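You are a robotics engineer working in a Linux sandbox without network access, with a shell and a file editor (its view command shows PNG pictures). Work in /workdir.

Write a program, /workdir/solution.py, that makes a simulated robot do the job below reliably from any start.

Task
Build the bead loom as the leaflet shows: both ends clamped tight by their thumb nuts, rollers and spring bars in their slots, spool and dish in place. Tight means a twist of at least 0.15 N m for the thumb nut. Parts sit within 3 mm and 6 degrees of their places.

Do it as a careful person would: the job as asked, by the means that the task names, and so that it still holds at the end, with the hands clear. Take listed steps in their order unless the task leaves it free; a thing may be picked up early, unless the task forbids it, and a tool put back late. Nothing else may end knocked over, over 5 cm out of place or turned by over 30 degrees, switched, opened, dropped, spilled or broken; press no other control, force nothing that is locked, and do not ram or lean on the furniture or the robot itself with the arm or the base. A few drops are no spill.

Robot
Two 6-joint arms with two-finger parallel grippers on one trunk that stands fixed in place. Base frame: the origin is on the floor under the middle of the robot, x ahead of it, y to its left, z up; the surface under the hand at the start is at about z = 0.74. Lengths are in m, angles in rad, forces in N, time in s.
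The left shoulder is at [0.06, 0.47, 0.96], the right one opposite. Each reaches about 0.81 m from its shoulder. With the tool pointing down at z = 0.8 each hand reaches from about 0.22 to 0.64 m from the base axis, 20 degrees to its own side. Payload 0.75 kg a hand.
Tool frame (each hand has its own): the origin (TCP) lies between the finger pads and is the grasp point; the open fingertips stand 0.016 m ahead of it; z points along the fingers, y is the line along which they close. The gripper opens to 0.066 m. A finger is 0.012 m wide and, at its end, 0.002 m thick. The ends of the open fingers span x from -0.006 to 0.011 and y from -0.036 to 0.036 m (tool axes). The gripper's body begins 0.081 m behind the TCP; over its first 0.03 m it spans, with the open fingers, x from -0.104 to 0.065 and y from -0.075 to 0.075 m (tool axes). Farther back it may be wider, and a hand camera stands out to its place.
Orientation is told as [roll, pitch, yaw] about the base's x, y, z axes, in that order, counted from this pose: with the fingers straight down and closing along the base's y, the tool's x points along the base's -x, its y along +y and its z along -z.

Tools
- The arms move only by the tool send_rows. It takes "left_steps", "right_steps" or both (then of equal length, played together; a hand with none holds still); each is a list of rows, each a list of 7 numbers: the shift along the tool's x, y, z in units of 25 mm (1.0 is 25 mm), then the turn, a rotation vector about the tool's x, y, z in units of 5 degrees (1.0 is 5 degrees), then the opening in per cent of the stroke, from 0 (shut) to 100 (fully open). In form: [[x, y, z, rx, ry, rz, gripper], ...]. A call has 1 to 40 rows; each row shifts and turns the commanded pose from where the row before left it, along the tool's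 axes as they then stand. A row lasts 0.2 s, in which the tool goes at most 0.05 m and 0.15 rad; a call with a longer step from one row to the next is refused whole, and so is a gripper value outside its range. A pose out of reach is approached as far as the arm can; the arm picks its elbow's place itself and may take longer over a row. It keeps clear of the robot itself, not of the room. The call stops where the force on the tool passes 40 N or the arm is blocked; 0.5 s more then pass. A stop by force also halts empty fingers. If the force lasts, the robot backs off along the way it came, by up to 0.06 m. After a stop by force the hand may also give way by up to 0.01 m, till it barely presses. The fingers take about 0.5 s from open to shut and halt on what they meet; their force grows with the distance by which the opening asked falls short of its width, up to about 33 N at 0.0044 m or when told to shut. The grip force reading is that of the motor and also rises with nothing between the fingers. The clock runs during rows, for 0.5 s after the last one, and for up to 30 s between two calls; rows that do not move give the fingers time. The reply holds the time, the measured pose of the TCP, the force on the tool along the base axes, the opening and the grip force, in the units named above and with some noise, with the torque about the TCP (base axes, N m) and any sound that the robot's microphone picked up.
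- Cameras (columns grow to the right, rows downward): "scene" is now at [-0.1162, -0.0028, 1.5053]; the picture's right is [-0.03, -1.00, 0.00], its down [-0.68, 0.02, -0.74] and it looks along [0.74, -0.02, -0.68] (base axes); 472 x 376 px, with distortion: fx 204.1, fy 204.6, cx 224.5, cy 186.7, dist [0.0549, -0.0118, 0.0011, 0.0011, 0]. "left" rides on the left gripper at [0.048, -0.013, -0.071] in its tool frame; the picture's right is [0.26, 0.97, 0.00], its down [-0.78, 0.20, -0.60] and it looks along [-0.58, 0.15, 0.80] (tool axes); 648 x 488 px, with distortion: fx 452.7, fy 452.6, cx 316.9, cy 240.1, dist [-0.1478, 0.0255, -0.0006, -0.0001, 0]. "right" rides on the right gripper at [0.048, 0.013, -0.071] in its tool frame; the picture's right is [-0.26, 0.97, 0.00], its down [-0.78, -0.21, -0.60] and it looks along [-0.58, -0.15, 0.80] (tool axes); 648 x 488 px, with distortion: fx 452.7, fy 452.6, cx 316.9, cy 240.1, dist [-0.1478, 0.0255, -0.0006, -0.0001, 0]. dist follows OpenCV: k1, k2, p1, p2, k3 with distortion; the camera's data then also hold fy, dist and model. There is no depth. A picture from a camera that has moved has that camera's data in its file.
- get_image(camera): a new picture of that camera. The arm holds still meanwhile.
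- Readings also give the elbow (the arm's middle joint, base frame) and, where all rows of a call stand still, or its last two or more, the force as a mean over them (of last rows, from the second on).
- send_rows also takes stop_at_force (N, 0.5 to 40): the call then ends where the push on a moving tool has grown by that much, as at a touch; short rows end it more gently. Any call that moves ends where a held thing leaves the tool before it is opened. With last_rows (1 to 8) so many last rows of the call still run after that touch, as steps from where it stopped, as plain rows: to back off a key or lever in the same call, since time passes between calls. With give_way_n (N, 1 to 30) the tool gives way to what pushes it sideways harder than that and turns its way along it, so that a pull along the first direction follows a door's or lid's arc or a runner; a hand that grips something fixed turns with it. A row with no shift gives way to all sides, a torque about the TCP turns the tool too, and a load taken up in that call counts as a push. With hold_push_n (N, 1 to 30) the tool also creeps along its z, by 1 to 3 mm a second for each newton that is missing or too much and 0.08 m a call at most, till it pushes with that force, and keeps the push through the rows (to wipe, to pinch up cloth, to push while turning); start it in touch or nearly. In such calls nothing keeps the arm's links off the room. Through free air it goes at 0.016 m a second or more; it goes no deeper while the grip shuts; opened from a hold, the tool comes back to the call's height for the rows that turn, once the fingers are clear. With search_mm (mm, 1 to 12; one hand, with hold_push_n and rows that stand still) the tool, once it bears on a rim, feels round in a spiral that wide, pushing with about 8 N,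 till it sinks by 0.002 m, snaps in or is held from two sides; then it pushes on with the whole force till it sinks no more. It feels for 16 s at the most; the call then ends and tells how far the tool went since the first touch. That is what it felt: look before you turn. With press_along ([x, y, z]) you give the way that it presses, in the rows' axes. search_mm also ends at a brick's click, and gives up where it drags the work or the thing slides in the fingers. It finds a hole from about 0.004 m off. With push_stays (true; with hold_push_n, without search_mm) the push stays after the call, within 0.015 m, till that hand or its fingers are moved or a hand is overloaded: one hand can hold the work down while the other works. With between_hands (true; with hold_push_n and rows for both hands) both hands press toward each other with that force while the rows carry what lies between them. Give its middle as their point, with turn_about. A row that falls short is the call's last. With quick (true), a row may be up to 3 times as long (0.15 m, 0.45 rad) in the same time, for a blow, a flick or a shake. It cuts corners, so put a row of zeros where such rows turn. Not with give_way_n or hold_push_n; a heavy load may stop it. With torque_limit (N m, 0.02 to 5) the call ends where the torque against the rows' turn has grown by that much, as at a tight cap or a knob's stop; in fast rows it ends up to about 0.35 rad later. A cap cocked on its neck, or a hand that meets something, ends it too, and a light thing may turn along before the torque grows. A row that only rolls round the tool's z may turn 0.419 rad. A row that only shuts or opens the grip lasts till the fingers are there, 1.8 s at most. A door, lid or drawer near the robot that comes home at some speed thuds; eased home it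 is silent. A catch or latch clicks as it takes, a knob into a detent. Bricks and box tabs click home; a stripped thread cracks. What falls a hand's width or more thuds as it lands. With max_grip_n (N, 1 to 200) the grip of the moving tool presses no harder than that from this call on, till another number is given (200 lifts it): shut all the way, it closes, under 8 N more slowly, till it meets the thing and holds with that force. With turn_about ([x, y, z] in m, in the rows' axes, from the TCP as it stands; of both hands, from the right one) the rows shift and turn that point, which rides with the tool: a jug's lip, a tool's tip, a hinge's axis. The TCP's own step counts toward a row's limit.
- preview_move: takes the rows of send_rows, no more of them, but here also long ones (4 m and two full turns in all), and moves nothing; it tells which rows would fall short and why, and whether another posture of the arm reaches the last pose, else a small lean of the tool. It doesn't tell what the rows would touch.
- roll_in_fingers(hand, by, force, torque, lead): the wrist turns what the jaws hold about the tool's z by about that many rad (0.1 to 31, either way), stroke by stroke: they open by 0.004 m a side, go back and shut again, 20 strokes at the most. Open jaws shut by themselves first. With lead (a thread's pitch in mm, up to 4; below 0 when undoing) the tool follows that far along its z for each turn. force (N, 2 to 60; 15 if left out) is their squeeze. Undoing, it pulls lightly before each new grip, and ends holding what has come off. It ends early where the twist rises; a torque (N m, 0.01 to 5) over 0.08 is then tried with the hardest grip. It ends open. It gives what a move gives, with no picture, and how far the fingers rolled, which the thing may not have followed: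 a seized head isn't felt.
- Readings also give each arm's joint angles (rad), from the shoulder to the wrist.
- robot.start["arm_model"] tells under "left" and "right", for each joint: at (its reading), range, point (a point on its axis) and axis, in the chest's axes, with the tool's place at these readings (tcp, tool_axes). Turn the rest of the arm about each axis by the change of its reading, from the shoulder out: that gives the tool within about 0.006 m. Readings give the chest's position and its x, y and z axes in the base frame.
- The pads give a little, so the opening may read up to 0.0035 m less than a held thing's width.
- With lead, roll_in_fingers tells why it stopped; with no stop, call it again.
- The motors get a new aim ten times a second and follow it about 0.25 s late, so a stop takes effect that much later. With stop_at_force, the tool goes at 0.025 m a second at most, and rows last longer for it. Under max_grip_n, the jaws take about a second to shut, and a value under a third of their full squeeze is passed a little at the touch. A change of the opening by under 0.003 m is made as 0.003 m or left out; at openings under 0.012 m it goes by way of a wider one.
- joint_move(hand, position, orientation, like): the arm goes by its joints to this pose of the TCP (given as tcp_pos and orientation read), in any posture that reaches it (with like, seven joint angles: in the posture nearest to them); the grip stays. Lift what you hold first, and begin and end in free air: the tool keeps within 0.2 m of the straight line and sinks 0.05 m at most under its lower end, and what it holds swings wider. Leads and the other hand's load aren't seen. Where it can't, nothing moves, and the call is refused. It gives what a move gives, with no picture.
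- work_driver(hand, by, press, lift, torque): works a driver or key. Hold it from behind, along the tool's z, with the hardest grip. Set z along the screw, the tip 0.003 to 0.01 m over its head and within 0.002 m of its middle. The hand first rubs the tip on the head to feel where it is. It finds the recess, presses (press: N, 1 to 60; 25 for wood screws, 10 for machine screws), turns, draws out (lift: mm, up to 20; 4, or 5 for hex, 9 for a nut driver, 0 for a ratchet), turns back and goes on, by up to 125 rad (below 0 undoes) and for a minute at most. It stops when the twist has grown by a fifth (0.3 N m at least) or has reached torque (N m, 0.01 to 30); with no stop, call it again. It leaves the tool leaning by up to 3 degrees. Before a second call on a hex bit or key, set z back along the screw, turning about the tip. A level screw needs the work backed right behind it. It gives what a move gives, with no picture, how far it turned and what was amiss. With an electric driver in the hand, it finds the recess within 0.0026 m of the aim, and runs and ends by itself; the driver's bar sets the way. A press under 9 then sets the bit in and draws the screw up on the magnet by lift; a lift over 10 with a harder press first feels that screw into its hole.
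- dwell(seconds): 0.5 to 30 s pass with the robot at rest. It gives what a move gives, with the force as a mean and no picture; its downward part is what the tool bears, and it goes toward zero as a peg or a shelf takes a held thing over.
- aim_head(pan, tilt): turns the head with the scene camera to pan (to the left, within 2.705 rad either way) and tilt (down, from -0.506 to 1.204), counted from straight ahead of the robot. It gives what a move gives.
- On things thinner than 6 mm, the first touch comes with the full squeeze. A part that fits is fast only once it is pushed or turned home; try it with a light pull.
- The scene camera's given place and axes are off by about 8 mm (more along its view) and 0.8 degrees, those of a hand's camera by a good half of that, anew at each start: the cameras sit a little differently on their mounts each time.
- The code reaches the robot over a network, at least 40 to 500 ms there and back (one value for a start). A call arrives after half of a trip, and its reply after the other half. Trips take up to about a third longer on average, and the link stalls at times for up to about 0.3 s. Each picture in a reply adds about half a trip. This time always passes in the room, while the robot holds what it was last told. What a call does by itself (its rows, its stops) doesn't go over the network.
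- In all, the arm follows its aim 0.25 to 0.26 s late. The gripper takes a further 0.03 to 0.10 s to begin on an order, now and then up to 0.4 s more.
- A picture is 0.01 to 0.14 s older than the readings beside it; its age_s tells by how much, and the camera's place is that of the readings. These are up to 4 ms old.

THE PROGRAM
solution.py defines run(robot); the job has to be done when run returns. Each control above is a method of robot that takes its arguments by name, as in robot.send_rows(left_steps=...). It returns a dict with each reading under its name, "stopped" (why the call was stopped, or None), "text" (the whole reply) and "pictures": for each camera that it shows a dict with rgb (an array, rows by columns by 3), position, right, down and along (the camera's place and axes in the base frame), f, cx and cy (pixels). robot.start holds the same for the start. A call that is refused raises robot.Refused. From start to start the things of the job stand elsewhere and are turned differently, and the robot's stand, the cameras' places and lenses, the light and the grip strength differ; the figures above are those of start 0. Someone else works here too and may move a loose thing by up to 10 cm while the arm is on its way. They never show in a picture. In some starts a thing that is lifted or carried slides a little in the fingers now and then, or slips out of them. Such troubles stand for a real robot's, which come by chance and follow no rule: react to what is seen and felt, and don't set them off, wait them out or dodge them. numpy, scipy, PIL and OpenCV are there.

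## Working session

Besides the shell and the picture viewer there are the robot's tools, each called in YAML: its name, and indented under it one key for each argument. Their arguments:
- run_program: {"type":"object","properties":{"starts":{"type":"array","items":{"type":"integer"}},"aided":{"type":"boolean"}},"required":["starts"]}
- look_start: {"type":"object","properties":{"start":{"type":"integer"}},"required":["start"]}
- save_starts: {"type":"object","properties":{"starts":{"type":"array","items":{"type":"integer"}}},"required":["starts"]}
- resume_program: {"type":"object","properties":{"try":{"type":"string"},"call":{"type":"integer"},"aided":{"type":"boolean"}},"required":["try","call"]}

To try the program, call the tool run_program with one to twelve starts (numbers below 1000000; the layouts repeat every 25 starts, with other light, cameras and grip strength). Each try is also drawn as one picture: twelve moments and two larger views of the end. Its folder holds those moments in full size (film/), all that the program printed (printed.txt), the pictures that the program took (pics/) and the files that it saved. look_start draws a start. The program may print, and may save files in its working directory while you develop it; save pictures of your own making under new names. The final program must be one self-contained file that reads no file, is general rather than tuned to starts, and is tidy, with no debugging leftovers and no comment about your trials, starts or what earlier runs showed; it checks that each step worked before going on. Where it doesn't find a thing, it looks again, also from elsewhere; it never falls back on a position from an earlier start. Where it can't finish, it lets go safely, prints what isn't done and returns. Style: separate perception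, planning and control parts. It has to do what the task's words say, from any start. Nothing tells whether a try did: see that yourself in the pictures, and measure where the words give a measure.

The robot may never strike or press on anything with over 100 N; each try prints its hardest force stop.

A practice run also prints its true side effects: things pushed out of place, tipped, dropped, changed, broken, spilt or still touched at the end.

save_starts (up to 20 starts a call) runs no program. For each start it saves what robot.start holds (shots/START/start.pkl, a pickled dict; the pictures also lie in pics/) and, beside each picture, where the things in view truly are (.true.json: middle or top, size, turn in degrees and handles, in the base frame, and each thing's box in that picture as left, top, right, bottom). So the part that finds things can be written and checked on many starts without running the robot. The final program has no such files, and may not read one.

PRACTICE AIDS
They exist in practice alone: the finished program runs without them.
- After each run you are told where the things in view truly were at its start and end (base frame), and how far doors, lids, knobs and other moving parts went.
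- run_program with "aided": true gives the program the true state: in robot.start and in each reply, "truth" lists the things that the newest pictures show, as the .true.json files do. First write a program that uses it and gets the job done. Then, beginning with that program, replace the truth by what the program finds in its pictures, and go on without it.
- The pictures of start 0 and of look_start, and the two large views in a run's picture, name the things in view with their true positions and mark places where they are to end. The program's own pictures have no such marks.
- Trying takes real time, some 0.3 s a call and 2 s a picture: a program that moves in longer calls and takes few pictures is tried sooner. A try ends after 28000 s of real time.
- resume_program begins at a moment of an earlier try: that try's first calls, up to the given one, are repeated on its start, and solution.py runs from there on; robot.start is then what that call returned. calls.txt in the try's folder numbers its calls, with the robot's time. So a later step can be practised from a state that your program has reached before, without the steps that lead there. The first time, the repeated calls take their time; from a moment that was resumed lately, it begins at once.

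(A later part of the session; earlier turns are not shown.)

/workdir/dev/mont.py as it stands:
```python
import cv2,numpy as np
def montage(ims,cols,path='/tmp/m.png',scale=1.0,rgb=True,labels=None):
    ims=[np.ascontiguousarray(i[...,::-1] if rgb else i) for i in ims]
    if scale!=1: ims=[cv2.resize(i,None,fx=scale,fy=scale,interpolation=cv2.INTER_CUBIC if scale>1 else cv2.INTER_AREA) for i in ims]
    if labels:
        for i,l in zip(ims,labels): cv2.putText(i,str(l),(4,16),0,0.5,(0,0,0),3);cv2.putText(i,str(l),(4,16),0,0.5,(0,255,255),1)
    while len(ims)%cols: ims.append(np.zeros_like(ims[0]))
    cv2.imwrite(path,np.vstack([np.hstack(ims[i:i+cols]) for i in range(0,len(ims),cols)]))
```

```bash
cd /workdir; cat src/4_planning.py src/5_control.py
```

```text
# ---------------------------------------------------------------------------------------------
# Planning: grips, free paths, viewpoints and the next move
# ---------------------------------------------------------------------------------------------

LOWEST = np.array([-2.4, -1.0, 0.38, -2.4, 0.25, -2.85])
HIGHEST = np.array([2.4, 1.405, 2.7, 2.4, 2.12, 2.85])
EASE = np.array([0.3, 0.12, 0.35, 1.2, 0.25, 0.4])
UPRIGHT_REACH = 0.56
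PLATFORM = (0.18, 0.85)


def strain(joints):
    """0 for an easy posture, more toward the joints' limits, endless beyond them."""
    room = np.minimum(joints - LOWEST, HIGHEST - joints)
    cost = (np.maximum(0, 1 - room / EASE) ** 2).sum(-1) + 0.1 * joints[..., 3] ** 2 + 0.01 * joints[..., 5] ** 2
    return np.where(room.min(-1) < 0, np.inf, cost)


class Grip:
    """The tool's pose on a part: the pads meet the point, depth behind their tips, leaning about
    the line along which they close."""

    def __init__(self, point, depth, lean=0, yaw=0, sideways=3.4, cost=0.0):
        self.local = (shift(*np.multiply(point, MM)) @ spin(yaw * DEG * Z) @ spin(-lean * DEG * Y)
                      @ pose(TOOL_DOWN) @ shift(-sideways * MM, 0, (depth - 16) * MM))
        self.cost = cost + (lean / 45) ** 2 + 0.3 * (lean < 0)


LEANS = (-45, -30, -15, 0, 10, 20, 28, 35, 40, 45, 50, 55)
ROD_GRIPS = [Grip((along, 0, 0), 5, lean, cost=abs(along) / 20)
             for along, lean in ((0, 0), (3, 8), (-3, -8), (6, 15), (-6, -15), (9, 22), (11, 28))]
GRIPS = {"end": [Grip((12, 0, 30), 5, lean, yaw) for lean in (-15, 0, 12, 24, 35) for yaw in (0, 180)],
         "nut": [Grip((0, 0, 10.5), 3, lean, sideways=3.4 if lean else 2) for lean in LEANS],
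         "spool": [Grip((0, 0, 21), 4, lean) for lean in LEANS],
         "dish": [Grip((0, 0, 15), 3.5, lean) for lean in LEANS],
         "roller": ROD_GRIPS, "bar": ROD_GRIPS}
WIDTHS = {"end": 0.0577, "nut": 0.0257, "spool": 0.027, "dish": 0.0498, "roller": 0.016, "bar": 0.0108}

# The poses in which each kind looks the same.
TURNS = [spin(angle * DEG * Z) for angle in range(0, 360, 10)]
ROLLS = [spin(angle * DEG * X) @ spin(yaw * Z) for angle in range(-36, 37, 9) for yaw in (0, np.pi)]
ALIKE = {"end": np.eye(4)[None], "nut": np.array(TURNS), "dish": np.array(TURNS), "spool": np.array(TURNS),
         "roller": np.array(ROLLS), "bar": np.array(ROLLS)}


def opening_for(kind):
    """How far the fingers are open on their way to and from a part."""
    return min(FULL_OPENING, WIDTHS[kind] + (9 if kind in RODS else 12) * MM)


def hand_bodies(tool, width):
    return [(fingers(width), tool), (HOUSING, tool)]


def separation(first, first_frame, second, second_frame, enough):
    """A lower bound on the distance between two shapes, exact only where it is under enough."""
    between = inverse(first_frame) @ second_frame
    apart = np.linalg.norm(carry(between, second.middle) - first.middle) - first.radius - second.radius
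    if apart > enough:
        return apart
    return min(first.gap(carry(between, second.probes)).min(), second.gap(carry(inverse(between), first.probes)).min())


def clearance(world, bodies, ignored=(), enough=0.025, table=True):
    """How far the bodies, as (shape, pose) pairs, stay from everything else."""
    gaps = [enough]
    for shape, frame in bodies:
        points = carry(frame, shape.hull)
        gaps += [world.clutter.gap(points).min(), (points[:, ::2] - PLATFORM).max(1).min()]
        gaps += [points[:, 2].min() - TABLE] * table
        gaps += [separation(thing.shape, thing.frame, shape, frame, enough)
                 for thing in world.things if thing not in ignored]
    return min(gaps)


def crowding(gap):
    return 1.5 * max(0, 1 - gap / (10 * MM)) ** 2 if gap > MM else np.inf


def cheapest(costs, surcharge, most=40):
    """The least total and its index, where the surcharge is only worked out for promising entries."""
    best = np.inf, None
    for index in np.argsort(costs)[:most]:
        if costs[index] >= best[0]:
            break
        best = min(best, (costs[index] + surcharge(index), index), key=lambda entry: entry[0])
    return best


def plan_stance(world, arm, thing, frame, local, rise=0.035):
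    """The cost of holding a thing at a frame with the tool at local, and the best look-alike frame."""
    frames = frame @ ALIKE[thing.kind]
    tools = frames @ local
    above = arm.calibration.joints(raised(tools, rise))
    costs = strain(arm.calibration.joints(tools)) + 3 * tools[:, 2, 1] ** 2 + np.where(above[:, 2] < 0.2, np.inf, 0)

    def surcharge(index):
        bodies = hand_bodies(tools[index], opening_for(thing.kind))
        if separation(thing.shape, frames[index], *bodies[1], MM) < MM:
            return np.inf
        return crowding(clearance(world, bodies, [thing]))

    cost, index = cheapest(costs, surcharge)
    return cost, None if index is None else frames[index]


class Move:
    """One arm takes a thing with a grip and puts it on a seat."""

    def __init__(self, cost=np.inf, arm=None, thing=None, grip=None, seat=None):
        self.cost, self.arm, self.thing, self.grip, self.seat = cost, arm, thing, grip, seat


def best_of(moves):
    return min(moves, key=lambda move: move.cost, default=Move())


def grips_at(world, arm, thing, frame, upright=False):
    """The cost of each grip with which the arm can hold a thing at a frame."""
    grips = [grip for grip in GRIPS[thing.kind] if not upright or grip.local[2, 2] < -0.999]
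    costs = {grip: plan_stance(world, arm, thing, frame, grip.local)[0] for grip in grips}
    return {grip: cost for grip, cost in costs.items() if cost < np.inf}


def link(arm, thing, seat, takes, puts):
    return best_of(Move(takes[grip] + puts[grip] + grip.cost, arm, thing, grip, seat) for grip in takes if grip in puts)


def table_spots(world, thing, first, second, count=10):
    """Free places on the table within the reach of two arms, the likeliest first."""
    places = np.mgrid[0.22:0.68:0.015, -0.42:0.42:0.015].reshape(2, -1).T
    spans = [np.linalg.norm(places - arm.calibration.kinematics.shoulder[:2], axis=1) for arm in (first, second)]
    costs = 12 * np.maximum(0, spans[0] - 0.55) + 40 * np.maximum(0, spans[1] - 0.55)
    costs += np.linalg.norm(places - world.board.frame[:2, 3], axis=1)
    points = np.c_[places, np.full(len(places), TABLE + 5 * MM)]
    rooms = [other.shape.gap(carry(inverse(other.frame), points)) for other in world.things if other is not thing]
    room = np.min(rooms + [world.clutter.gap(points), places[:, 0] - PLATFORM[0]], 0) - WIDTHS[thing.kind] / 2
    costs += np.where(room < 0.012, np.inf, 25 * np.maximum(0, 0.045 - room))
    for _ in range(count):
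        place = places[costs.argmin()]
        if costs.min() == np.inf:
            break
        costs[np.linalg.norm(places - place, axis=1) < 0.02] = np.inf
        for yaw in {"end": range(0, 360, 30), "roller": range(0, 180, 45), "bar": range(0, 180, 45)}.get(thing.kind, [0]):
            frame = level(*place, TABLE, yaw * DEG) @ RESTS.get(thing.kind, [np.eye(4)])[0]
            if clearance(world, [(thing.shape, frame)], [thing], table=False) > 0.012:
                yield Seat(thing.kind, None, frame, 0.0)


def plan_move(world, arms, things, seats):
    """The best way to get one of the things toward one of the seats: straight there, or else to
    a spot on the table where it can be taken anew."""
    takes = {(arm, thing): grips_at(world, arm, thing, levelled(thing)) for arm in arms for thing in things}
    puts = {(arm, seat): grips_at(world, arm, things[0], seat.frame, seat.kind == "nut")
            for arm in arms for seat in seats}
    best = best_of(link(arm, thing, seat, takes[arm, thing], puts[arm, seat])
                   for arm in arms for thing in things for seat in seats)
    detour = 2.5
    for (first, thing), second in itertools.product(takes, arms):
        if best.cost < detour or not takes[first, thing] or not any(puts[second, seat] for seat in seats):
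            continue
        for spot in table_spots(world, thing, first, second):
            move = link(first, thing, spot, takes[first, thing], grips_at(world, first, thing, spot.frame))
            if move.cost + detour < best.cost:
                again = grips_at(world, second, thing, spot.frame)
                move.cost += detour + best_of(link(second, thing, seat, again, puts[second, seat]) for seat in seats).cost
                move.cost += 2 - 80 * clearance(world, [(thing.shape, spot.frame)], [thing], table=False)
                best = best_of([best, move])
    return best


def between(start, end, share):
    return nudge(start, share * offset(start, end))


def plan_slide(world, arm, other, end):
    """Where to slide the board, held by a mounted end, so that this arm reaches all its seats from
    above and the other reaches its middle. Gives the end's new pose and the grip, or None."""
    board, riders = world.board, [world.board] + world.riders(world.board)
    steps = np.mgrid[-0.18:0.181:0.015, -0.18:0.241:0.015, -60:61:7.5].reshape(3, -1).T * [1, 1, DEG]
    middles, yaws = board.frame[:2, 3] + steps[:, :2], yaw_of(board.frame) + steps[:, 2]
    seats = middles[:, None] + np.array([-0.125, 0.125])[:, None] * np.c_[np.cos(yaws), np.sin(yaws)][:, None]
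    near, far = (each.calibration.kinematics.shoulder[:2] for each in (arm, other))
    costs = 40 * np.maximum(0, np.linalg.norm(seats - near, axis=2) - UPRIGHT_REACH).sum(1)
    costs += 8 * np.maximum(0, np.linalg.norm(middles - far, axis=1) - 0.66)
    travel = np.linalg.norm(steps * [1, 1, 0.1], axis=1)
    present = costs[travel.argmin()]
    costs += 2 * travel
    loom = [(rider.shape, inverse(board.frame) @ rider.frame) for rider in riders]
    handle = inverse(board.frame) @ end.frame
    least = min(0.02, clearance(world, [(shape, board.frame @ local) for shape, local in loom], riders, table=False))
    takes = grips_at(world, arm, end, end.frame)

    def stations(index):
        goal = level(*middles[index], board.frame[2, 3], yaws[index])
        return [between(board.frame, goal, share) for share in (1, 0.75, 0.5, 0.25)]

    def grip_costs(index):
        frames = np.array(stations(index)) @ handle
        return {grip: cost + grip.cost + strain(arm.calibration.joints(frames @ grip.local)).max()
                for grip, cost in takes.items()}

    def surcharge(index):
        gaps = []
        for frame in stations(index):
            gaps.append(clearance(world, [(shape, frame @ local) for shape, local in loom], riders, 0.04, False))
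            if gaps[-1] < least - MM:
                return np.inf
        return 15 * (0.04 - gaps[0]) + 0.2 * min(grip_costs(index).values(), default=np.inf)

    cost, index = cheapest(costs, surcharge, 2500)
    if cost > present - 0.3:
        return None
    grips = grip_costs(index)
    return stations(index)[0] @ handle, min(grips, key=grips.get)


def plan_path(world, arm, goal):
    """Postures from the arm's own to the goal, over an arch that is just high enough."""
    def gap(joints):
        tool = arm.calibration.tool(joints)
        bodies = hand_bodies(tool, arm.width) + ([(arm.held.shape, tool @ arm.hold)] if arm.held else [])
        return clearance(world, bodies, [arm.held])

    start, best = arm.joints, (-np.inf, None)
    count = int(np.abs(goal - start) @ [30, 30, 20, 10, 10, 5]) + 3
    line = np.linspace(start, goal, count)
    ends = gap(start), gap(goal)
    for lift in (0, 0.04, 0.08, 0.13, 0.2, 0.3, 0.45):
        ceiling = max(start[1], goal[1]) - lift
        arch = line.copy()
        arch[:, 1] = np.minimum(line[:, 1], ceiling) if lift < 0.1 else line[:, 1] - lift
        arch[:, 4] = np.clip(line[:, 4] + (line[:, 1] - arch[:, 1]) * np.cos(line[:, 3]), LOWEST[4], HIGHEST[4])
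        needs = np.minimum(0.022, np.minimum(*(end + 0.01 * np.arange(count)[::way] for end, way in zip(ends, (1, -1)))))
        spare = min(gap(joints) - need for joints, need in zip(arch, needs))
        if spare > best[0] + MM:
            best = spare, [arch, line[-1:]] if lift else [line]
        if spare > -MM:
            break
    return best[1]


# A line of sight, in the camera's axes, that passes clear of the fingers.
SIGHT = unit(np.array([0.03, -0.22, 1.0]))


def aimed(arm, rotation, point, span):
    """The tool's pose with this orientation from which its camera has a point in clear sight."""
    return pose(rotation, point - rotation @ carry(arm.calibration.mount, span * SIGHT))


def plan_view(world, arm, point, span, rotation=None, used=()):
    """A posture from which to look at a point: near a given orientation of the tool, or else
    unlike the postures used before. None if there is none."""
    rotations = [turn(yaw * DEG * Z) @ turn(-lean * DEG * Y) @ turn(roll * DEG * X) @ TOOL_DOWN
                 for yaw in range(0, 360, 20) for lean in (-30, -15, 0, 15, 30) for roll in (-20, 0, 20)]
    if rotation is not None:
        rotations += [rotation @ turn(lean * DEG * Y) for lean in range(-12, 13, 3)]
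    tools = np.array([aimed(arm, each, point, span) for each in rotations])
    joints = arm.calibration.joints(tools)
    costs = strain(joints)
    if rotation is None:
        steepness = -(tools[:, :3, :3] @ arm.calibration.mount[:3, :3] @ SIGHT)[:, 2]
        costs += 4 * (1 - steepness) ** 2 + 0.1 * np.linalg.norm(joints - arm.joints, axis=1)
        costs += sum(2 * np.exp(-np.linalg.norm((joints - each) * [2, 2, 2, 2, 2, 0.7], axis=1) ** 2) for each in used)
    else:
        costs = 0.1 * costs + np.linalg.norm(tools[:, :3, :3] - rotation, axis=(1, 2))
    _, index = cheapest(costs, lambda index: 2 * crowding(clearance(world, hand_bodies(tools[index], FULL_OPENING)) / 2.5))
    return None if index is None else joints[index]


def plan_peek(world, arm, seat, tool):
    """A posture near the tool's pose, and turned alike, from which the seat's host shows well past
    the thing in the hand. None if there is none."""
    view = copy.copy(arm.view)
    view.place(arm.calibration, fingers(arm.width))
    fitter = Fitter(view, seat.host.shape, [(other.shape, other.frame) for other in world.riders(seat.host)])
    fitter.mask = view.clear & ~view.silhouette(arm.held.shape, view.tool @ arm.hold, 12)
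    steps = np.mgrid[-0.125:0.13:0.025, -0.125:0.13:0.025, 0:0.11:0.05].reshape(3, -1).T
    tools = np.array([shift(*step) @ tool for step in steps])
    joints = arm.calibration.joints(tools)

    def surcharge(index):
        view.camera = tools[index] @ arm.calibration.mount
        bodies = hand_bodies(tools[index], arm.width) + [(arm.held.shape, tools[index] @ arm.hold)]
        if clearance(world, bodies, [arm.held]) < 0.015:
            return np.inf
        return fitter.doubt(seat.host.frame, seat.frame[:3, 3]) / MM

    _, index = cheapest(2.5 * np.linalg.norm(steps, axis=1) + 0.1 * strain(joints), surcharge, len(steps))
    return None if index is None else joints[index]


# ---------------------------------------------------------------------------------------------
# Control: one soft arm with its gripper and camera
# ---------------------------------------------------------------------------------------------

class Setback(Exception):
    """A step didn't work out."""


class Arm:
    """Moves by joint angles, aiming ahead of them by the sag and friction that it keeps learning."""

    REVERSAL = np.array([1.5, 4, 4, 1.5, 1.5, 1.5]) * 1e-3

    def __init__(self, robot, hand):
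        self.robot, self.hand, self.kinematics = robot, hand, Kinematics(hand)
        self.opening, self.held, self.hold = FULL_OPENING, None, None
        self.read(robot.start)
        self.view = View(robot.start["pictures"][hand])
        self.told_mount = inverse(self.kinematics.forward(self.joints)) @ self.view.told
        self.calibration = Calibration(hand, self.told_mount)
        self.tints, self.mounts = [], []
        self.heading, self.driven = np.ones(6), np.zeros(6, bool)
        self.biases = {1: np.zeros(6), -1: np.zeros(6)}
        self.aim = self.sent = self.joints

    @property
    def tool(self):
        return self.calibration.tool(self.joints)

    def read(self, reply):
        self.reply, self.width = reply, reply[f"{self.hand}_gripper_width"]
        rotation = Rotation.from_euler("xyz", reply[f"{self.hand}_orientation"]).as_matrix() @ TOOL_DOWN
        self.joints = self.kinematics.solve(pose(rotation, reply[f"{self.hand}_tcp_pos"]))
        if self.held:
            self.held.frame = self.tool @ self.hold

    def look(self):
        view = self.view = View(self.robot.get_image(camera=self.hand)["pictures"][self.hand])
        view.hand, view.joints = self.hand, self.kinematics.solve(view.told @ inverse(self.told_mount))
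        if len(self.mounts) < 3 and self.width > FULL_OPENING - MM:
            mount = find_mount(view, self.told_mount)
            if mount is not None:
                self.mounts.append(offset(self.told_mount, mount))
                self.calibration.remount(nudge(self.told_mount, np.median(self.mounts, 0)))
        view.place(self.calibration, fingers(self.width))
        if len(self.tints) < 7:
            self.tints.append(view.table_tint())
        view.tint = np.median(self.tints, 0)
        return view

    def lead(self, joints):
        """How far the aim has to be ahead of the joints for them to get there."""
        reach = Kinematics.UPPER * np.sin(joints[1]) + Kinematics.FORE * np.sin(joints[1] + joints[2])
        sag, friction = np.array([0, -36 * reach, -9, 0, 0, 0]), np.array([2.8, 4.5 + 18 * reach, 6, 2.8, 2.8, 2.8])
        return (sag + self.heading * friction) * 1e-3 + np.where(self.heading > 0, self.biases[1], self.biases[-1])

    def learn(self, goal, gain=0.5):
        error = np.clip(goal - self.joints, -0.015, 0.015)
        for way, bias in self.biases.items():
            bias += gain * error * (self.heading == way) * self.driven

    def rows_to(self, aims, pace):
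        """Evenly paced rows along these aims."""
        aims = np.vstack([self.sent, aims])
        poses = [self.kinematics.forward(aim) for aim in aims]
        steps = np.array([offset(*pair) for pair in zip(poses, poses[1:])])
        lengths = np.max([np.linalg.norm(steps[:, :3], axis=1) / pace, np.linalg.norm(steps[:, 3:], axis=1) / 0.12,
                          np.abs(np.diff(aims, axis=0)).max(1) / 0.14], 0)
        marks, rows, last = np.r_[0, np.cumsum(lengths + 1e-6)], [], poses[0]
        for mark in np.linspace(0, marks[-1], int(marks[-1]) + 2)[1:]:
            following = self.kinematics.forward([np.interp(mark, marks, column) for column in aims.T])
            step, last = inverse(last) @ following, following
            rows.append([*step[:3, 3] / 0.025, *turn_vector(step) / (5 * DEG)])
        self.sent = aims[-1]
        return rows

    def send(self, rows):
        rows = [[*map(float, row), 100 * self.opening / FULL_OPENING] for row in rows]
        for first in range(0, len(rows), 40):
            self.read(self.robot.send_rows(**{f"{self.hand}_steps": rows[first:first + 40]}))
            if self.reply["stopped"]:
                self.lose_track()
                raise Setback(f"the {self.hand} arm was stopped: {self.reply['stopped']}")

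    def follow(self, legs, pace=0.03, gain=0.5):
        """Goes along legs, each a list of postures, with a short rest between them."""
        rows, expected = [], self.joints
        for leg in legs:
            aims, self.driven = [], np.zeros(6, bool)
            for goal in leg:
                step = goal - expected
                driven = np.abs(step) > np.where(np.sign(step) == self.heading, 4e-4, self.REVERSAL)
                self.heading = np.where(driven, np.sign(step), self.heading)
                self.aim = np.where(driven, goal + self.lead(goal), self.aim)
                expected, self.driven = np.where(driven, goal, expected), self.driven | driven
                aims.append(self.aim)
            rows += self.rows_to(aims, pace) + [np.zeros(6)]
        self.send(rows[:-1])
        self.learn(legs[-1][-1], gain)

    def line(self, start, end):
        count = int(np.linalg.norm(offset(start, end) * [1, 1, 1, 0.2, 0.2, 0.2]) / 0.015) + 1
        postures = self.calibration.joints(np.array([between(start, end, share / count) for share in range(1, count + 1)]))
        return np.clip(postures, LOWEST - [0, 0, 0.25, 0.4, 0.15, 0.15], HIGHEST + [0, 0.014, 0.1, 0.4, 0.07, 0.15])

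    def go(self, *tools, pace=0.02, gain=0.5):
        """Takes the tool through these poses in straight lines."""
        self.follow([self.line(*pair) for pair in zip((self.tool,) + tools, tools)], pace, gain)

    def settle(self, tool, tolerance, tries=3):
        for _ in range(tries):
            self.go(tool, pace=0.012)
            if np.linalg.norm(offset(self.tool, tool) * [1, 1, 1, 0.05, 0.05, 0.05]) < tolerance:
                break

    def grip(self, opening):
        self.opening = opening
        self.send([np.zeros(6)])

    def relax(self):
        """Takes the aim back to where the arm is, so that it presses on nothing."""
        self.aim = self.joints + self.lead(self.joints)
        self.send(self.rows_to([self.aim], 0.012))

    def lose_track(self):
        """After a call that moved the aim by itself, takes it to be near the arm."""
        self.aim = self.sent = self.joints + self.lead(self.joints)

    def regain_track(self):
        """In free air, sets the aim outright."""
        self.lose_track()
        tool = self.kinematics.forward(self.aim)
        angles = Rotation.from_matrix(tool[:3, :3] @ TOOL_DOWN).as_euler("xyz")
        self.read(self.robot.joint_move(hand=self.hand, position=tool[:3, 3].tolist(), orientation=angles.tolist(),
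                                        like=list(self.reply[f"{self.hand}_joint angles"])))
```

```bash
cd /workdir; cat src/6_task.py; cat dev/hooks.py dev/mk.py dev/m3.py
```

```text
# ---------------------------------------------------------------------------------------------
# The job: looking round, the skills, and their order
# ---------------------------------------------------------------------------------------------

ORDER = ("end", "nut", "roller", "bar", "spool", "dish")
SURVEY = ((0.44, 0.03), (0.38, 0.25), (0.56, 0.15), (0.58, 0.3), (0.3, 0.15), (0.3, 0.38), (0.62, 0.03))
TORQUE = 0.25


class Builder:
    def __init__(self, robot):
        self.robot, self.world = robot, World()
        self.arms = [Arm(robot, hand) for hand in HANDS]
        self.sightings, self.keys, self.active = [], {}, None

    # Getting about

    def park(self, arm):
        side = np.sign(arm.kinematics.shoulder[1])
        arm.follow(plan_path(self.world, arm, arm.calibration.joints(level(0.32, 0.38 * side, 1.0, -0.3 * side) @ pose(TOOL_DOWN))))

    def travel(self, arm, joints):
        if joints is None:
            raise Setback("no posture for the next move")
        if self.active not in (arm, None):
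            self.park(self.active)
        self.active = arm
        arm.follow(plan_path(self.world, arm, joints))

    def look_at(self, arm, point, span, rotation=None, used=()):
        arm.opening = FULL_OPENING
        self.travel(arm, plan_view(self.world, arm, point, span, rotation, used))
        return arm.look()

    # Finding things

    def study(self, arm, thing, along, span):
        """Looks at a thing from a new posture and calibrates the arm on it."""
        used = [sighting.joints for sighting in self.sightings if sighting.hand == arm.hand]
        view = self.look_at(arm, carry(thing.frame, thing.shape.middle + along * X), span, used=used)
        doubt = 1 / (1 + len(used))
        fitter = self.world.fitter(view, thing.kind, thing)
        match = fitter.match(resting(levelled(thing), 0.025 * doubt, 0.07 * doubt, 14 * doubt), enough=0.8)
        if match.merit < GOOD[thing.kind] + 0.08:
            return
        match = fitter.refine(match.frame, Guess(match.frame, 0.05, 0.3), (3, 2, 2))
        self.sightings.append(Sighting(view, match, thing, TABLE))
        calibrate({each.hand: each.calibration for each in self.arms}, self.sightings)
        frame = arm.calibration.tool(view.joints) @ arm.calibration.mount @ self.sightings[-1].seen
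        self.world.move(thing, level(*frame[:2, 3], TABLE, yaw_of(frame)))

    def scan(self, view):
        for kind in ("board", "rack", "end", "spool", "dish", "nut"):
            if self.world.missing(kind):
                self.world.discover(view, kind)
        self.world.read_rack(view)

    def overlook(self, arm, spot):
        """Looks at a spot on the table from high up and from the arm's own side."""
        outward = np.subtract(spot, arm.kinematics.shoulder[:2])
        return self.look_at(arm, np.r_[spot, TABLE], 0.38, turn(np.arctan2(*outward[::-1]) * Z) @ TOOL_DOWN)

    def get_bearings(self):
        world = self.world
        for arm in self.arms:
            arm.regain_track()
            self.park(arm)
        for arm in self.arms:
            side = np.sign(arm.kinematics.shoulder[1])
            for x, y in SURVEY:
                if world.missing("board"):
                    world.discover(self.overlook(arm, (x, y * side)), "board", 14)
            for along, span in ((0, 0.36), (0.05, 0.28), (-0.05, 0.28), (0, 0.24), (0, 0.3)):
                self.study(arm, world.board, along, span)
            views = []
            for x, y in SURVEY[1:4]:
                views.append(self.overlook(arm, (x, y * side)))
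                self.scan(views[-1])
            for thing in world.all("end") + world.all("rack"):
                if thing.frame[1, 3] * side > 0:
                    for span in (0.22, 0.19):
                        self.study(arm, thing, 0, span)
            for view in views:
                view.place(arm.calibration, view.gripper)
                self.scan(view)
            world.clutter.learn(views, world.things)

    def refit(self, view, thing):
        if not (self.world.track(view, thing, 3 * MM, 2 * DEG) or self.world.track(view, thing, 12 * MM, 15 * DEG, 3)):
            self.world.lose(thing)
            raise Setback(f"the {thing.kind} isn't where it was")

    # Skills

    def take(self, arm, thing, grip):
        """Looks at a thing from close by and closes the fingers on it."""
        def stance():
            frame = plan_stance(self.world, arm, thing, levelled(thing), grip.local)[1]
            if frame is None:
                raise Setback(f"no room to grip the {thing.kind}")
            return frame @ grip.local

        tool = stance()
        self.refit(self.look_at(arm, thing.middle, 0.13 + thing.shape.radius, tool[:3, :3]), thing)
        tool = stance()
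        height = carry(thing.frame, thing.shape.hull)[:, 2].max() - carry(tool, (0, 0, 16 * MM))[2]
        arm.opening = opening_for(thing.kind)
        self.travel(arm, arm.calibration.joints(tool @ shift(0, 0, -height - 0.025)))
        arm.settle(tool @ shift(0, 0, -height - 0.008), 1.5 * MM)
        arm.go(tool @ shift(0, 0, -4 * MM), pace=0.012)
        arm.settle(tool, 1.2 * MM)
        arm.grip(0.0)
        if not -4.5 * MM < arm.width - WIDTHS[thing.kind] < 2 * MM:
            raise Setback(f"the fingers missed the {thing.kind}")
        arm.hold = inverse(grip.local)
        arm.hold[:3, 3] += (inverse(arm.tool) @ tool)[:3, 3] * [1, 0, 1]

    def lift(self, arm, thing):
        arm.held, thing.seat = thing, None
        arm.go(raised(arm.tool, 0.03), pace=0.012)

    def release(self, arm, thing):
        arm.relax()
        arm.held = None
        arm.grip(opening_for(thing.kind))
        height = carry(thing.frame, thing.shape.hull)[:, 2].max() - carry(arm.tool, (0, 0, 16 * MM))[2]
        arm.go(arm.tool @ shift(0, 0, -height - 0.02), pace=0.015)

    def check_hold(self, arm, view):
        thing = arm.held
        thing.frame = view.tool @ arm.hold
        if not (self.world.track_held(view, thing) or self.world.track_held(view, thing, 4)):
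            raise Setback(f"the {thing.kind} isn't seen between the fingers")
        arm.hold = inverse(view.tool) @ thing.frame

    def bring(self, arm, seat):
        """Carries the held thing over a seat; gives a function from its height to the tool's pose."""
        thing = arm.held
        frame = plan_stance(self.world, arm, thing, seat.frame, inverse(arm.hold))[1]
        if frame is None:
            raise Setback(f"no room to put the {thing.kind} down")
        alike = inverse(seat.frame) @ frame

        def stance(height):
            base = levelled(seat.host) @ seat.local if seat.host else seat.frame
            return raised(base @ alike, height) @ inverse(arm.hold)

        if seat.host:
            self.travel(arm, plan_peek(self.world, arm, seat, stance(seat.entry + 0.04)))
            view = arm.look()
            self.check_hold(arm, view)
            self.refit(view, seat.host)
        self.travel(arm, arm.calibration.joints(stance(seat.entry + 0.03)))
        arm.go(stance(seat.entry + 0.012))
        self.check_hold(arm, arm.look())
        return stance

    def insert(self, arm, stance, entry, floor=0.0):
        """Lowers the held thing step by step, lifting it and trying a little aside where it sticks."""
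        def height():
            return arm.tool[2, 3] - stance(0)[2, 3]

        arm.settle(stance(entry + 5 * MM), 1.2 * MM, 2)
        misses, aside = 0, np.eye(4)
        while misses < 16:
            start = height()
            target = max(start - 9 * MM, floor - 3 * MM)
            arm.go(aside @ stance(target), pace=0.005, gain=0)
            arm.learn(arm.calibration.joints(aside @ stance(height())), 0.4)
            if height() < floor + 1.5 * MM and target < floor - 2 * MM:
                return
            if height() > target + 3 * MM and (height() > entry - 2.5 * MM or height() > start - 2 * MM):
                misses += 1
                radius = 0.55 * MM * np.sqrt(misses - 1)
                aside = shift(radius * np.cos(2.4 * misses), radius * np.sin(2.4 * misses), 0)
                arm.go(aside @ stance(height() + 4 * MM), pace=0.01)
        raise Setback(f"the {arm.held.kind} doesn't go in")

    def slide_board(self, arm, end, goal, grip):
        self.take(arm, end, grip)
        start, hold = arm.tool, inverse(arm.tool) @ self.world.board.frame
        goal = goal @ inverse(end.frame) @ start
        biases = {way: bias.copy() for way, bias in arm.biases.items()}
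        count = int(np.linalg.norm(offset(start, goal) * [1, 1, 1, 0.1, 0.1, 0.1]) / 0.008) + 1
        for step in range(1, count + 4):
            arm.go(between(start, goal, min(1, step / count)), pace=0.008, gain=0.8)
        arm.biases = biases
        self.world.move(self.world.board, arm.tool @ hold)
        self.release(arm, end)

    def carry_out(self, move):
        arm, thing, seat = move.arm, move.thing, move.seat
        self.take(arm, thing, move.grip)
        self.lift(arm, thing)
        stance = self.bring(arm, seat)
        self.insert(arm, stance, seat.entry)
        self.release(arm, thing)
        thing.seat, thing.height = seat if seat.host else None, seat.frame[2, 3]

    def open_seats(self, kind):
        taken = [thing.seat for thing in self.world.things]
        return [seat for seat in self.world.seats
                if seat.kind == kind and seat not in taken and (seat.host.seat or seat.host.kind == "board")]

    def next_move(self, kind):
        loose = [thing for thing in self.world.all(kind) if not thing.seat]
        return plan_move(self.world, self.arms, loose, self.open_seats(kind))


# ---- development hooks ----
import pickle,base64,zlib,time,traceback
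np.set_printoptions(precision=2,suppress=True,linewidth=200)
LOG=[];STATE={'n':0,'t':0,'txt':[]}
def say(*a,echo=False):
    s='%d %.0fs '%(STATE['n'],STATE['t'])+' '.join(str(x) for x in a);STATE['txt'].append(s)
    if echo: print(s)
class Spy:
    def __init__(s,robot): s.__dict__['r']=robot
    def __getattr__(s,k):
        v=getattr(s.r,k)
        if not callable(v) or k=='Refused': return v
        def f(**kw):
            STATE['n']+=1;r=v(**kw);STATE['t']=r.get('t',STATE['t'])
            if k=='get_image': STATE['pic']=STATE['n']
            elif k!='send_rows' or r.get('stopped') or len(kw)>1: say(k,{a:b for a,b in kw.items() if 'steps' not in a and a not in('like','position','orientation')},'stopped:',r.get('stopped'),'' if k=='joint_move' else [l for l in r['text'].split('\n') if not l.startswith(('left_','right_','chest','head','t:'))])
            return r
        return f
def kind_of(sh): return [k for k,v in SHAPES.items() if v is sh][0]
def wrap_(cls,name,after=None,before=None):
    f=getattr(cls,name)
    def g(self,*a,**k):
        if before: before(self,*a,**k)
        r=f(self,*a,**k)
        if after: after(self,r,*a,**k)
        return r
    setattr(cls,name,g)
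U6=np.r_[[MM]*3,[DEG]*3]
def _look(arm,v): v.no=STATE['pic'];v.width=arm.width
wrap_(Arm,'look',_look)
def _match(f,m,g,*a,**k):
    v=f.view;held=f.mask is v.covered
    LOG.append(dict(tag='fit',no=v.no,hand=v.hand,kind=kind_of(f.shape),camera=v.camera,tool=v.tool,joints=v.joints,width=v.width,tint=v.tint,guess=g.frame,spread=g.spread,axes=g.axes,frame=m.frame,merit=m.merit,held=held,blockers=[(kind_of(s),T) for s,T in f.blockers[:len(f.blockers)-held]]))
    say('  fit',v.no,kind_of(f.shape),'held'*held,'m%.2f e%.2f p%.2f s%.2f'%(m.merit,m.edges,m.paint,m.sight),g.axes.T@offset(g.frame,m.frame)/U6)
wrap_(Fitter,'match',_match)
def _follow(arm,r,legs,*a,**k):
    g=legs[-1][-1];T=arm.calibration.tool(g)
    LOG.append(dict(tag='go',n=STATE['n'],hand=arm.hand,goal=g,q=arm.joints,aim=arm.aim,heading=arm.heading,force=arm.reply[arm.hand+'_ft_force'],t=STATE['t']))
    say('  go',arm.hand[0],arm.tool[:3,3]*1e3,'err',offset(T,arm.tool)/U6,'F',arm.reply[arm.hand+'_ft_force'],'w%.1f'%(arm.width*1e3))
wrap_(Arm,'follow',_follow)
wrap_(Arm,'grip',lambda arm,r,o:say('  grip %.1f -> %.1f'%(o*1e3,arm.width*1e3),arm.reply[arm.hand+'_gripper_force'],arm.tool[:3,3]*1e3))
_cal=calibrate
def calibrate(c,S):
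    e=_cal(c,S);say('  cal',e.round(1));return e
def _desc(x):
    if isinstance(x,(Thing,Seat)): return '%s%s'%(x.kind,(x.frame[:3,3]*1e3).round(1))
    if isinstance(x,Arm): return x.hand
    if isinstance(x,Move): return '%s %s->%s cost %.1f lean %.0f'%(x.arm.hand,_desc(x.thing),_desc(x.seat),x.cost,np.degrees(np.arcsin(x.grip.local[0,2])))
    return ''
for _n in('take','lift','release','bring','insert','slide_board','carry_out','tighten','survey','inspect','recover','confirm'):
    if hasattr(Builder,_n): wrap_(Builder,_n,before=(lambda n:lambda b,*a,**k:say(n.upper(),*map(_desc,a)))(_n))
def checkpoint(b):
    def enc(o):
        if isinstance(o,Shape): return kind_of(o)
        if isinstance(o,Spy): return 'robot'
        if isinstance(o,View): return 'view:'+o.hand
    import io;f=io.BytesIO();p=pickle.Pickler(f);p.persistent_id=lambda o:enc(o) or ('class:'+o.__name__ if isinstance(o,type) and globals().get(o.__name__) is o and o.__name__ in OWN else None);p.dump(b)
    STATE.setdefault('ck',{})[STATE['n']]=zlib.compress(f.getvalue());say('CHECKPOINT')
OWN=('Builder','Arm','World','Thing','Seat','Clutter','Calibration','Kinematics','Sighting','Grip','Move')
def restore(robot,n,data):
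    import io;u=pickle.Unpickler(io.BytesIO(zlib.decompress(base64.b64decode(data))))
    u.persistent_load=lambda k:robot if k=='robot' else None if k.startswith('view:') else globals()[k[6:]] if k.startswith('class:') else SHAPES[k]
    STATE['n']=n;return u.load()
def dump():
    open('log.txt','w').write('\n'.join(STATE['txt'])+'\n');pickle.dump((LOG,STATE.get('ck',{})),open('log.pkl','wb'))
"""mk.py MAIN [TRY CALL]: builds solution.py with hooks"""
import sys,glob,pickle,base64
s=''.join(open(f).read() for f in sorted(glob.glob('/workdir/src/*.py')))
if len(sys.argv)>1:
    s+=open('/workdir/dev/hooks.py').read()
    ck=None
    if len(sys.argv)>2:
        n=int(sys.argv[3]);ck=(n,base64.b64encode(pickle.load(open(glob.glob(f'/workdir/runs/{sys.argv[2]}*')[0]+'/log.pkl','rb'))[1][n]).decode())
    s+='\nRESUME=%r\n'%(ck,)+open(sys.argv[1]).read()
open('/workdir/solution.py','w').write(s);compile(s,'solution.py','exec')
def run(robot):
    robot=Spy(robot)
    try:
        b=restore(robot,*RESUME);arm=b.arms[1];nut=arm.held;B=b.world.board.frame
        arm.relax();arm.held=None
        T=arm.tool;rel=wrap(2*(yaw_of(B)-yaw_of(T)))/2;say('rel',rel,echo=True)
        op=100*.031/.066;A=.42
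        def roll(a,g,n): return [[0,0,0,0,0,float(a/n/(5*DEG)),g]]*n
        r=robot.send_rows(right_steps=[[0]*6+[op]]+roll(-rel+A,op,3),max_grip_n=12);arm.read(r);q5=arm.sent[5]-rel+A;say(q5,arm.joints[5],echo=True)
        for n in range(12):
            rows=[]
            for k in range(4): rows+=[[0,0,.000134/.025,0,0,0,op]]*0+[[0]*6+[op]]+roll(-2*A,op,3)+[[0]*6+[0]]+roll(2*A,0,3)+[[0,0,.000134/.025,0,0,0,0]]
            r=robot.send_rows(right_steps=rows);arm.read(r)
            say(r['stopped'],arm.tool[:3,3]*1e3,'lag %.1f'%((q5-arm.joints[5])*1e3),r['right_moment'],r['right_ft_force'],arm.width,r['right_gripper_force'],echo=True)
            if n%3==0: arm.look()
            if abs(r['right_moment'][2])>.14 or r['stopped']: break
        arm.look();checkpoint(b)
    except Exception: say(traceback.format_exc()[-700:],echo=True)
    dump()
```

```bash
cd /workdir; ls runs; ls runs/015*; cat runs/015*/printed.txt; tail -5 runs/015*/calls.txt; cat dev/show.py dev/lib.py dev/dry.py dev/m1.py dev/m2.py
```

```text
002_start1
004_start2
005_start3
006_start29
006_start4
007_start9
008_start3
008_start4
009_start9
010_start2
011_start2
012_start2
013_start2
014_start2
015_start2
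calls.txt
film
film.png
log.pkl
log.txt
pics
printed.txt
solution.py
190 332s rel -0.1759281088472644
191 334s 0.8359624693008483 0.8255955973947793
192 345s None [346.2    3.38 792.85] lag 7.3 [0.09, -0.01, 0.02] [-2.3, -4.3, 3.8] 0.0254 10.0
194 358s None [347.42   3.39 792.87] lag 14.5 [-0.35, 0.15, 0.07] [2.3, 3.1, 6.6] 0.0254 10.6
195 370s None [346.21   2.97 790.76] lag 9.3 [-0.22, -0.04, 0.09] [2.8, 2.8, 5.0] 0.0254 10.0
196 382s None [348.2    2.97 791.66] lag 1.4 [0.2, -0.15, 0.06] [-6.0, -10.8, 0.9] 0.0254 9.8
198 393s None [346.     2.35 787.87] lag 10.4 [0.11, -0.18, 0.06] [1.7, -0.1, 1.0] 0.0254 9.7
199 404s None [346.89   2.75 788.46] lag 10.3 [0.05, -0.17, 0.1] [-0.8, -1.7, 2.1] 0.0254 9.2
200 415s None [348.     2.66 789.67] lag 17.0 [-0.05, -0.12, 0.11] [0.7, 0.4, 2.7] 0.0254 9.9
202 428s None [347.4    2.46 788.08] lag 11.3 [0.09, -0.21, 0.09] [-1.8, -4.5, 2.6] 0.0254 9.7
203 439s None [346.22   2.05 786.89] lag 6.8 [0.05, 0.02, 0.01] [0.9, 0.7, 2.3] 0.0254 9.9
204 451s None [347.7    2.55 787.08] lag 16.3 [-0.29, 0.22, 0.05] [6.3, 9.0, 5.0] 0.0254 9.3
206 462s None [348.1    2.97 788.78] lag 7.1 [0.13, -0.04, 0.07] [1.4, -0.1, 4.3] 0.0254 10.4
207 473s None [349.69   2.77 789.68] lag 11.8 [0.01, 0.03, 0.09] [-0.3, -3.4, 2.4] 0.0254 10.0
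204 450.8 s send_rows
205 451.2 s get_image
206 462.4 s send_rows
207 473.3 s send_rows
208 473.7 s get_image
"""show.py TRY [picture numbers]: overlays of the fits"""
from lib import *
def getview(d,no,e=None):
    calls=[int(l.split()[0]) for l in open(d+'/calls.txt') if 'get_image' in l];fs=[f for f in sorted(glob.glob(f'{d}/pics/*.png'),key=lambda f:int(f.split('/')[-1].split('_')[0])) if '/000_' not in f]
    f=fs[calls.index(no)-len(calls)];p=json.load(open(f[:-4]+'.json'));p['rgb']=cv2.imread(f)[...,::-1].copy();v=View(p)
    if e: v.hand=e['hand'];v.joints=e['joints'];v.tool=e['tool'];v.camera=e['camera'];v.gripper=fingers(e['width']);v.tint=e['tint'];v.clear=v.covered&~v.silhouette(v.gripper,v.tool,4)
    return v
def fitter_of(v,e): return Fitter(v,SHAPES[e['kind']],[(SHAPES[k],T) for k,T in e['blockers']],e['held'])
def guess_of(e): return Guess(e['guess'],e['spread'][:3],e['spread'][3:],e['axes'][:3,:3])
def loadrun(t):
    d=glob.glob(f'/workdir/runs/{t}*')[0];return d,pickle.load(open(d+'/log.pkl','rb'))[0]
if __name__=='__main__':
    d,L=loadrun(sys.argv[1]);F=[e for e in L if e['tag']=='fit'];args=sys.argv[2:];sc=1
    if args and args[0].startswith('x'): sc=float(args.pop(0)[1:])
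    nos=list(map(int,args)) or sorted({e['no'] for e in F});ims=[];lab=[]
    for no in nos:
        E=[e for e in F if e['no']==no];v=getview(d,no,E[0] if E else None);im=np.uint8(np.clip(cv2.resize(v.image,None,fx=sc,fy=sc,interpolation=cv2.INTER_CUBIC),0,255))
        for e in sorted(E,key=lambda e:e['merit']):
            if e['merit']>.4 or e['merit']==max(x['merit'] for x in E if x['kind']==e['kind']):
                v.camera=e['camera'];drawfit(v,SHAPES[e['kind']],e['frame'],im,sc,(0,255,0) if e['merit']>GOOD[e['kind']] else (255,0,0),fitter_of(v,e))
        ims.append(im);lab.append(no)
    n=len(ims);cols=1 if n==1 else 2 if n<=4 else 3 if n<=9 else 4 if n<=16 else 5
    montage(ims,cols,labels=lab,scale=min(1,2100/(cols*ims[0].shape[1])))
import sys,pickle,time,json,glob
sys.path.insert(0,'/workdir/dev')
from mont import montage
for f in sorted(glob.glob('/workdir/src/[1-6]_*.py')): exec(compile(open(f).read(),f,'exec'))
np.set_printoptions(precision=2,suppress=True,linewidth=180)
def reading(r,h): return pose(Rotation.from_euler('xyz',r[h+'_orientation']).as_matrix()@TOOL_DOWN,r[h+'_tcp_pos'])
def drawfit(v,shape,T,im=None,scale=1,col=(0,255,0),ft=None):
    if im is None: im=np.uint8(np.clip(cv2.resize(v.image,None,fx=scale,fy=scale,interpolation=cv2.INTER_CUBIC),0,255))
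    P,A=shape.contour(carry(inverse(T),v.camera[:3,3]));W=carry(T,P);uv=v.pixels(W);d=unit(v.pixels(carry(T,P+1e-4*A))-uv)
    ok=ft.in_sight(W) if ft else v.look_up(v.covered,uv)
    for u,t in zip((uv[ok]+.5)*scale-.5,d[ok]*1.1*scale): cv2.line(im,tuple(np.int32((u-t)*16)),tuple(np.int32((u+t)*16)),col,1,cv2.LINE_AA,4)
    return im
def bundle(fitters,Ts,guesses,make,par,free,iters=3):
    from scipy.optimize import least_squares
    from scipy.spatial import cKDTree
    par=dict(par);Ts=list(Ts);nf=len(free)
    for it in range(iters):
        sh=make(**par);dsh=[make(**{**par,k:par[k]+.002}) for k in free];data=[]
        for i,f in enumerate(fitters):
            f.shape=sh;v=f.view;Ts[i]=T=f.refine(Ts[i],guesses[i],(4,3,2)).frame;eye=carry(inverse(T),v.camera[:3,3])
            P,A=sh.contour(eye);ok=f.in_sight(carry(T,P));P,A=P[ok],A[ok];dP=[]
            for d in dsh:
                Q=d.contour(eye)[0];dd,j=cKDTree(Q).query(P);dP.append((Q[j]-P)*(dd<1e-5*5)[:,None]/.002)
            uv=v.pixels(carry(T,P));n=unit(v.pixels(carry(T,P+1e-4*A))-uv)[:,::-1]*[-1,1];off,st=v.find_edges(uv,n,4,f.paint)
            data.append((P,np.array(dP),uv+off[:,None]*n,n,np.sqrt(np.clip((st-2)/5,0,1))))
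        def res(x):
            o=[x[:nf]*.3]
            for i,(P,dP,tg,n,w) in enumerate(data):
                T=nudge(Ts[i],x[nf+6*i:][:6]*1e-3);g=guesses[i]
                o+=[w*((tg-fitters[i].view.pixels(carry(T,P+np.tensordot(x[:nf],dP,1))))*n).sum(1),g.axes.T@offset(g.frame,T)/g.spread*.5]
            return np.concatenate(o)
        r=least_squares(res,np.zeros(nf+6*len(Ts)),loss='cauchy',f_scale=.6,max_nfev=20)
        for k,d in zip(free,r.x): par[k]+=d
        Ts=[nudge(T,r.x[nf+6*i:][:6]*1e-3) for i,T in enumerate(Ts)]
    print({k:round(float(x),3) for k,x in par.items()},'med %.2f'%np.median(np.abs(r.fun)))
    return par,Ts
def mkview(pic,h,told,cal,width=.066,tint=None):
    v=View(pic);v.hand=h;v.joints=cal.kinematics.solve(v.told@inverse(told));v.place(cal,fingers(width))
    v.tint=tint or v.table_tint();return v
def replace(v,cal): v.place(cal,v.gripper);return v
from lib import *
from layouts import layout
NM={'bead loom board':'board','bead loom end':'end','thumb nut':'nut','warp spool':'spool','bead dish':'dish'}
class FA:
    def __init__(s,h):
        s.hand=h;s.calibration=Calibration(h,np.eye(4));s.held=None;s.width=.066
        s.joints=s.calibration.joints(pose(TOOL_DOWN,[.3,.4 if h=='left' else -.4,.98]))
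def world(s):
    L=layout(s);W=World()
    for t in L:
        if t['name'] in NM: W.add(NM[t['name']],level(*t['centre'][:2],TABLE,t['yaw']*DEG))
    R=[t for t in L if t['name']=='warp roller'];B=[t for t in L if t['name']=='spring bar'];yaw=R[0]['yaw']*DEG
    d=np.array([np.cos(yaw),np.sin(yaw)]);c=np.mean([t['centre'][:2] for t in R],0)
    sg=np.sign((np.mean([t['centre'][:2] for t in B],0)-c)@d) or 1;c=c+sg*.019*d
    rack=W.add('rack',level(*c,TABLE,yaw))
    for x,k in zip(RACK_SLOTS,['roller','bar']*2): W.add(k,rack.frame@level(sg*x*MM,0,.016 if k=='roller' else .015,np.pi/2))
    W.clutter.distances=np.where(np.abs(W.clutter.points[...,1]-.08)<.2,.7,.9)-W.clutter.points[...,0]
    return W
if __name__=='__main__':
  for s in map(int,sys.argv[1:]) if sys.argv[1:] else range(25):
    W=world(s);arms=[FA(h) for h in HANDS];out=[];t0=time.time()
    for kind in('end','nut','roller','bar','dish','spool'):
        for n in range(6):
            things=[t for t in W.all(kind) if not t.seat];taken=[t.seat for t in W.things if t.seat]
            seats=[x for x in W.seats if x.kind==kind and x not in taken and (x.host.kind=='board' or x.host.seat)]
            if not things: break
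            m=plan_move(W,arms,things,seats)
            if m.cost==np.inf: out.append('!!!%s'%kind);break
            c,f=plan_stance(W,m.arm,m.thing,m.seat.frame,m.grip.local);m.thing.frame=f
            lean=np.degrees(np.arcsin(m.grip.local[0,2]))
            out.append('%s%s%s%.1f/%d'%(m.arm.hand[0].upper(),kind[:2],'' if m.seat.host else '>(%.2f %.2f)'%tuple(f[:2,3]),m.cost,round(lean)))
            if m.seat.host: m.thing.seat=m.seat
            if kind=='end' and m.seat.host:
                r=plan_slide(W,arms[0],arms[1],min([e for e in W.all('end') if e.seat],key=lambda e:np.linalg.norm(e.frame[:2,3]-[.06,.47])))
                if r:
                    e=min([e for e in W.all('end') if e.seat],key=lambda e:np.linalg.norm(e.frame[:2,3]-[.06,.47]));b=W.board.frame;W.move(W.board,r[0]@inverse(e.frame)@b);o=offset(b,W.board.frame)
                    out.append('[%.2f %.2f d%.2f %d]'%(*W.board.frame[:2,3],np.linalg.norm(o[:2]),o[5]/DEG))
    print(s,'%.0fs'%(time.time()-t0),' '.join(out),flush=True)
def run(robot):
    robot=Spy(robot)
    try:
        if RESUME: b=restore(robot,*RESUME)
        else:
            b=Builder(robot);b.get_bearings();checkpoint(b)
            say([_desc(t) for t in b.world.things],echo=True)
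        m=b.next_move('end');b.carry_out(m);checkpoint(b)
        r=plan_slide(b.world,b.arms[0],b.arms[1],m.thing)
        if r: b.slide_board(b.arms[0],m.thing,*r);checkpoint(b)
    except Exception: say(traceback.format_exc()[-700:],echo=True)
    dump()
def run(robot):
    robot=Spy(robot)
    try:
        b=restore(robot,*RESUME)
        while b.open_seats('end'): b.carry_out(b.next_move('end'));checkpoint(b)
        m=b.next_move('nut');arm=m.arm
        b.take(arm,m.thing,m.grip);b.lift(arm,m.thing);st=b.bring(arm,m.seat);checkpoint(b)
        h=lambda:arm.tool[2,3]-st(0)[2,3]
        arm.settle(st(.0127+.005),.001,2)
        for z in (.014,.011,.008,.005,.002):
            arm.go(st(z),pace=.005,gain=0);say('height',z*1e3,h()*1e3,echo=True)
        checkpoint(b)
        arm.look()
    except Exception: say(traceback.format_exc()[-700:],echo=True)
    dump()
```

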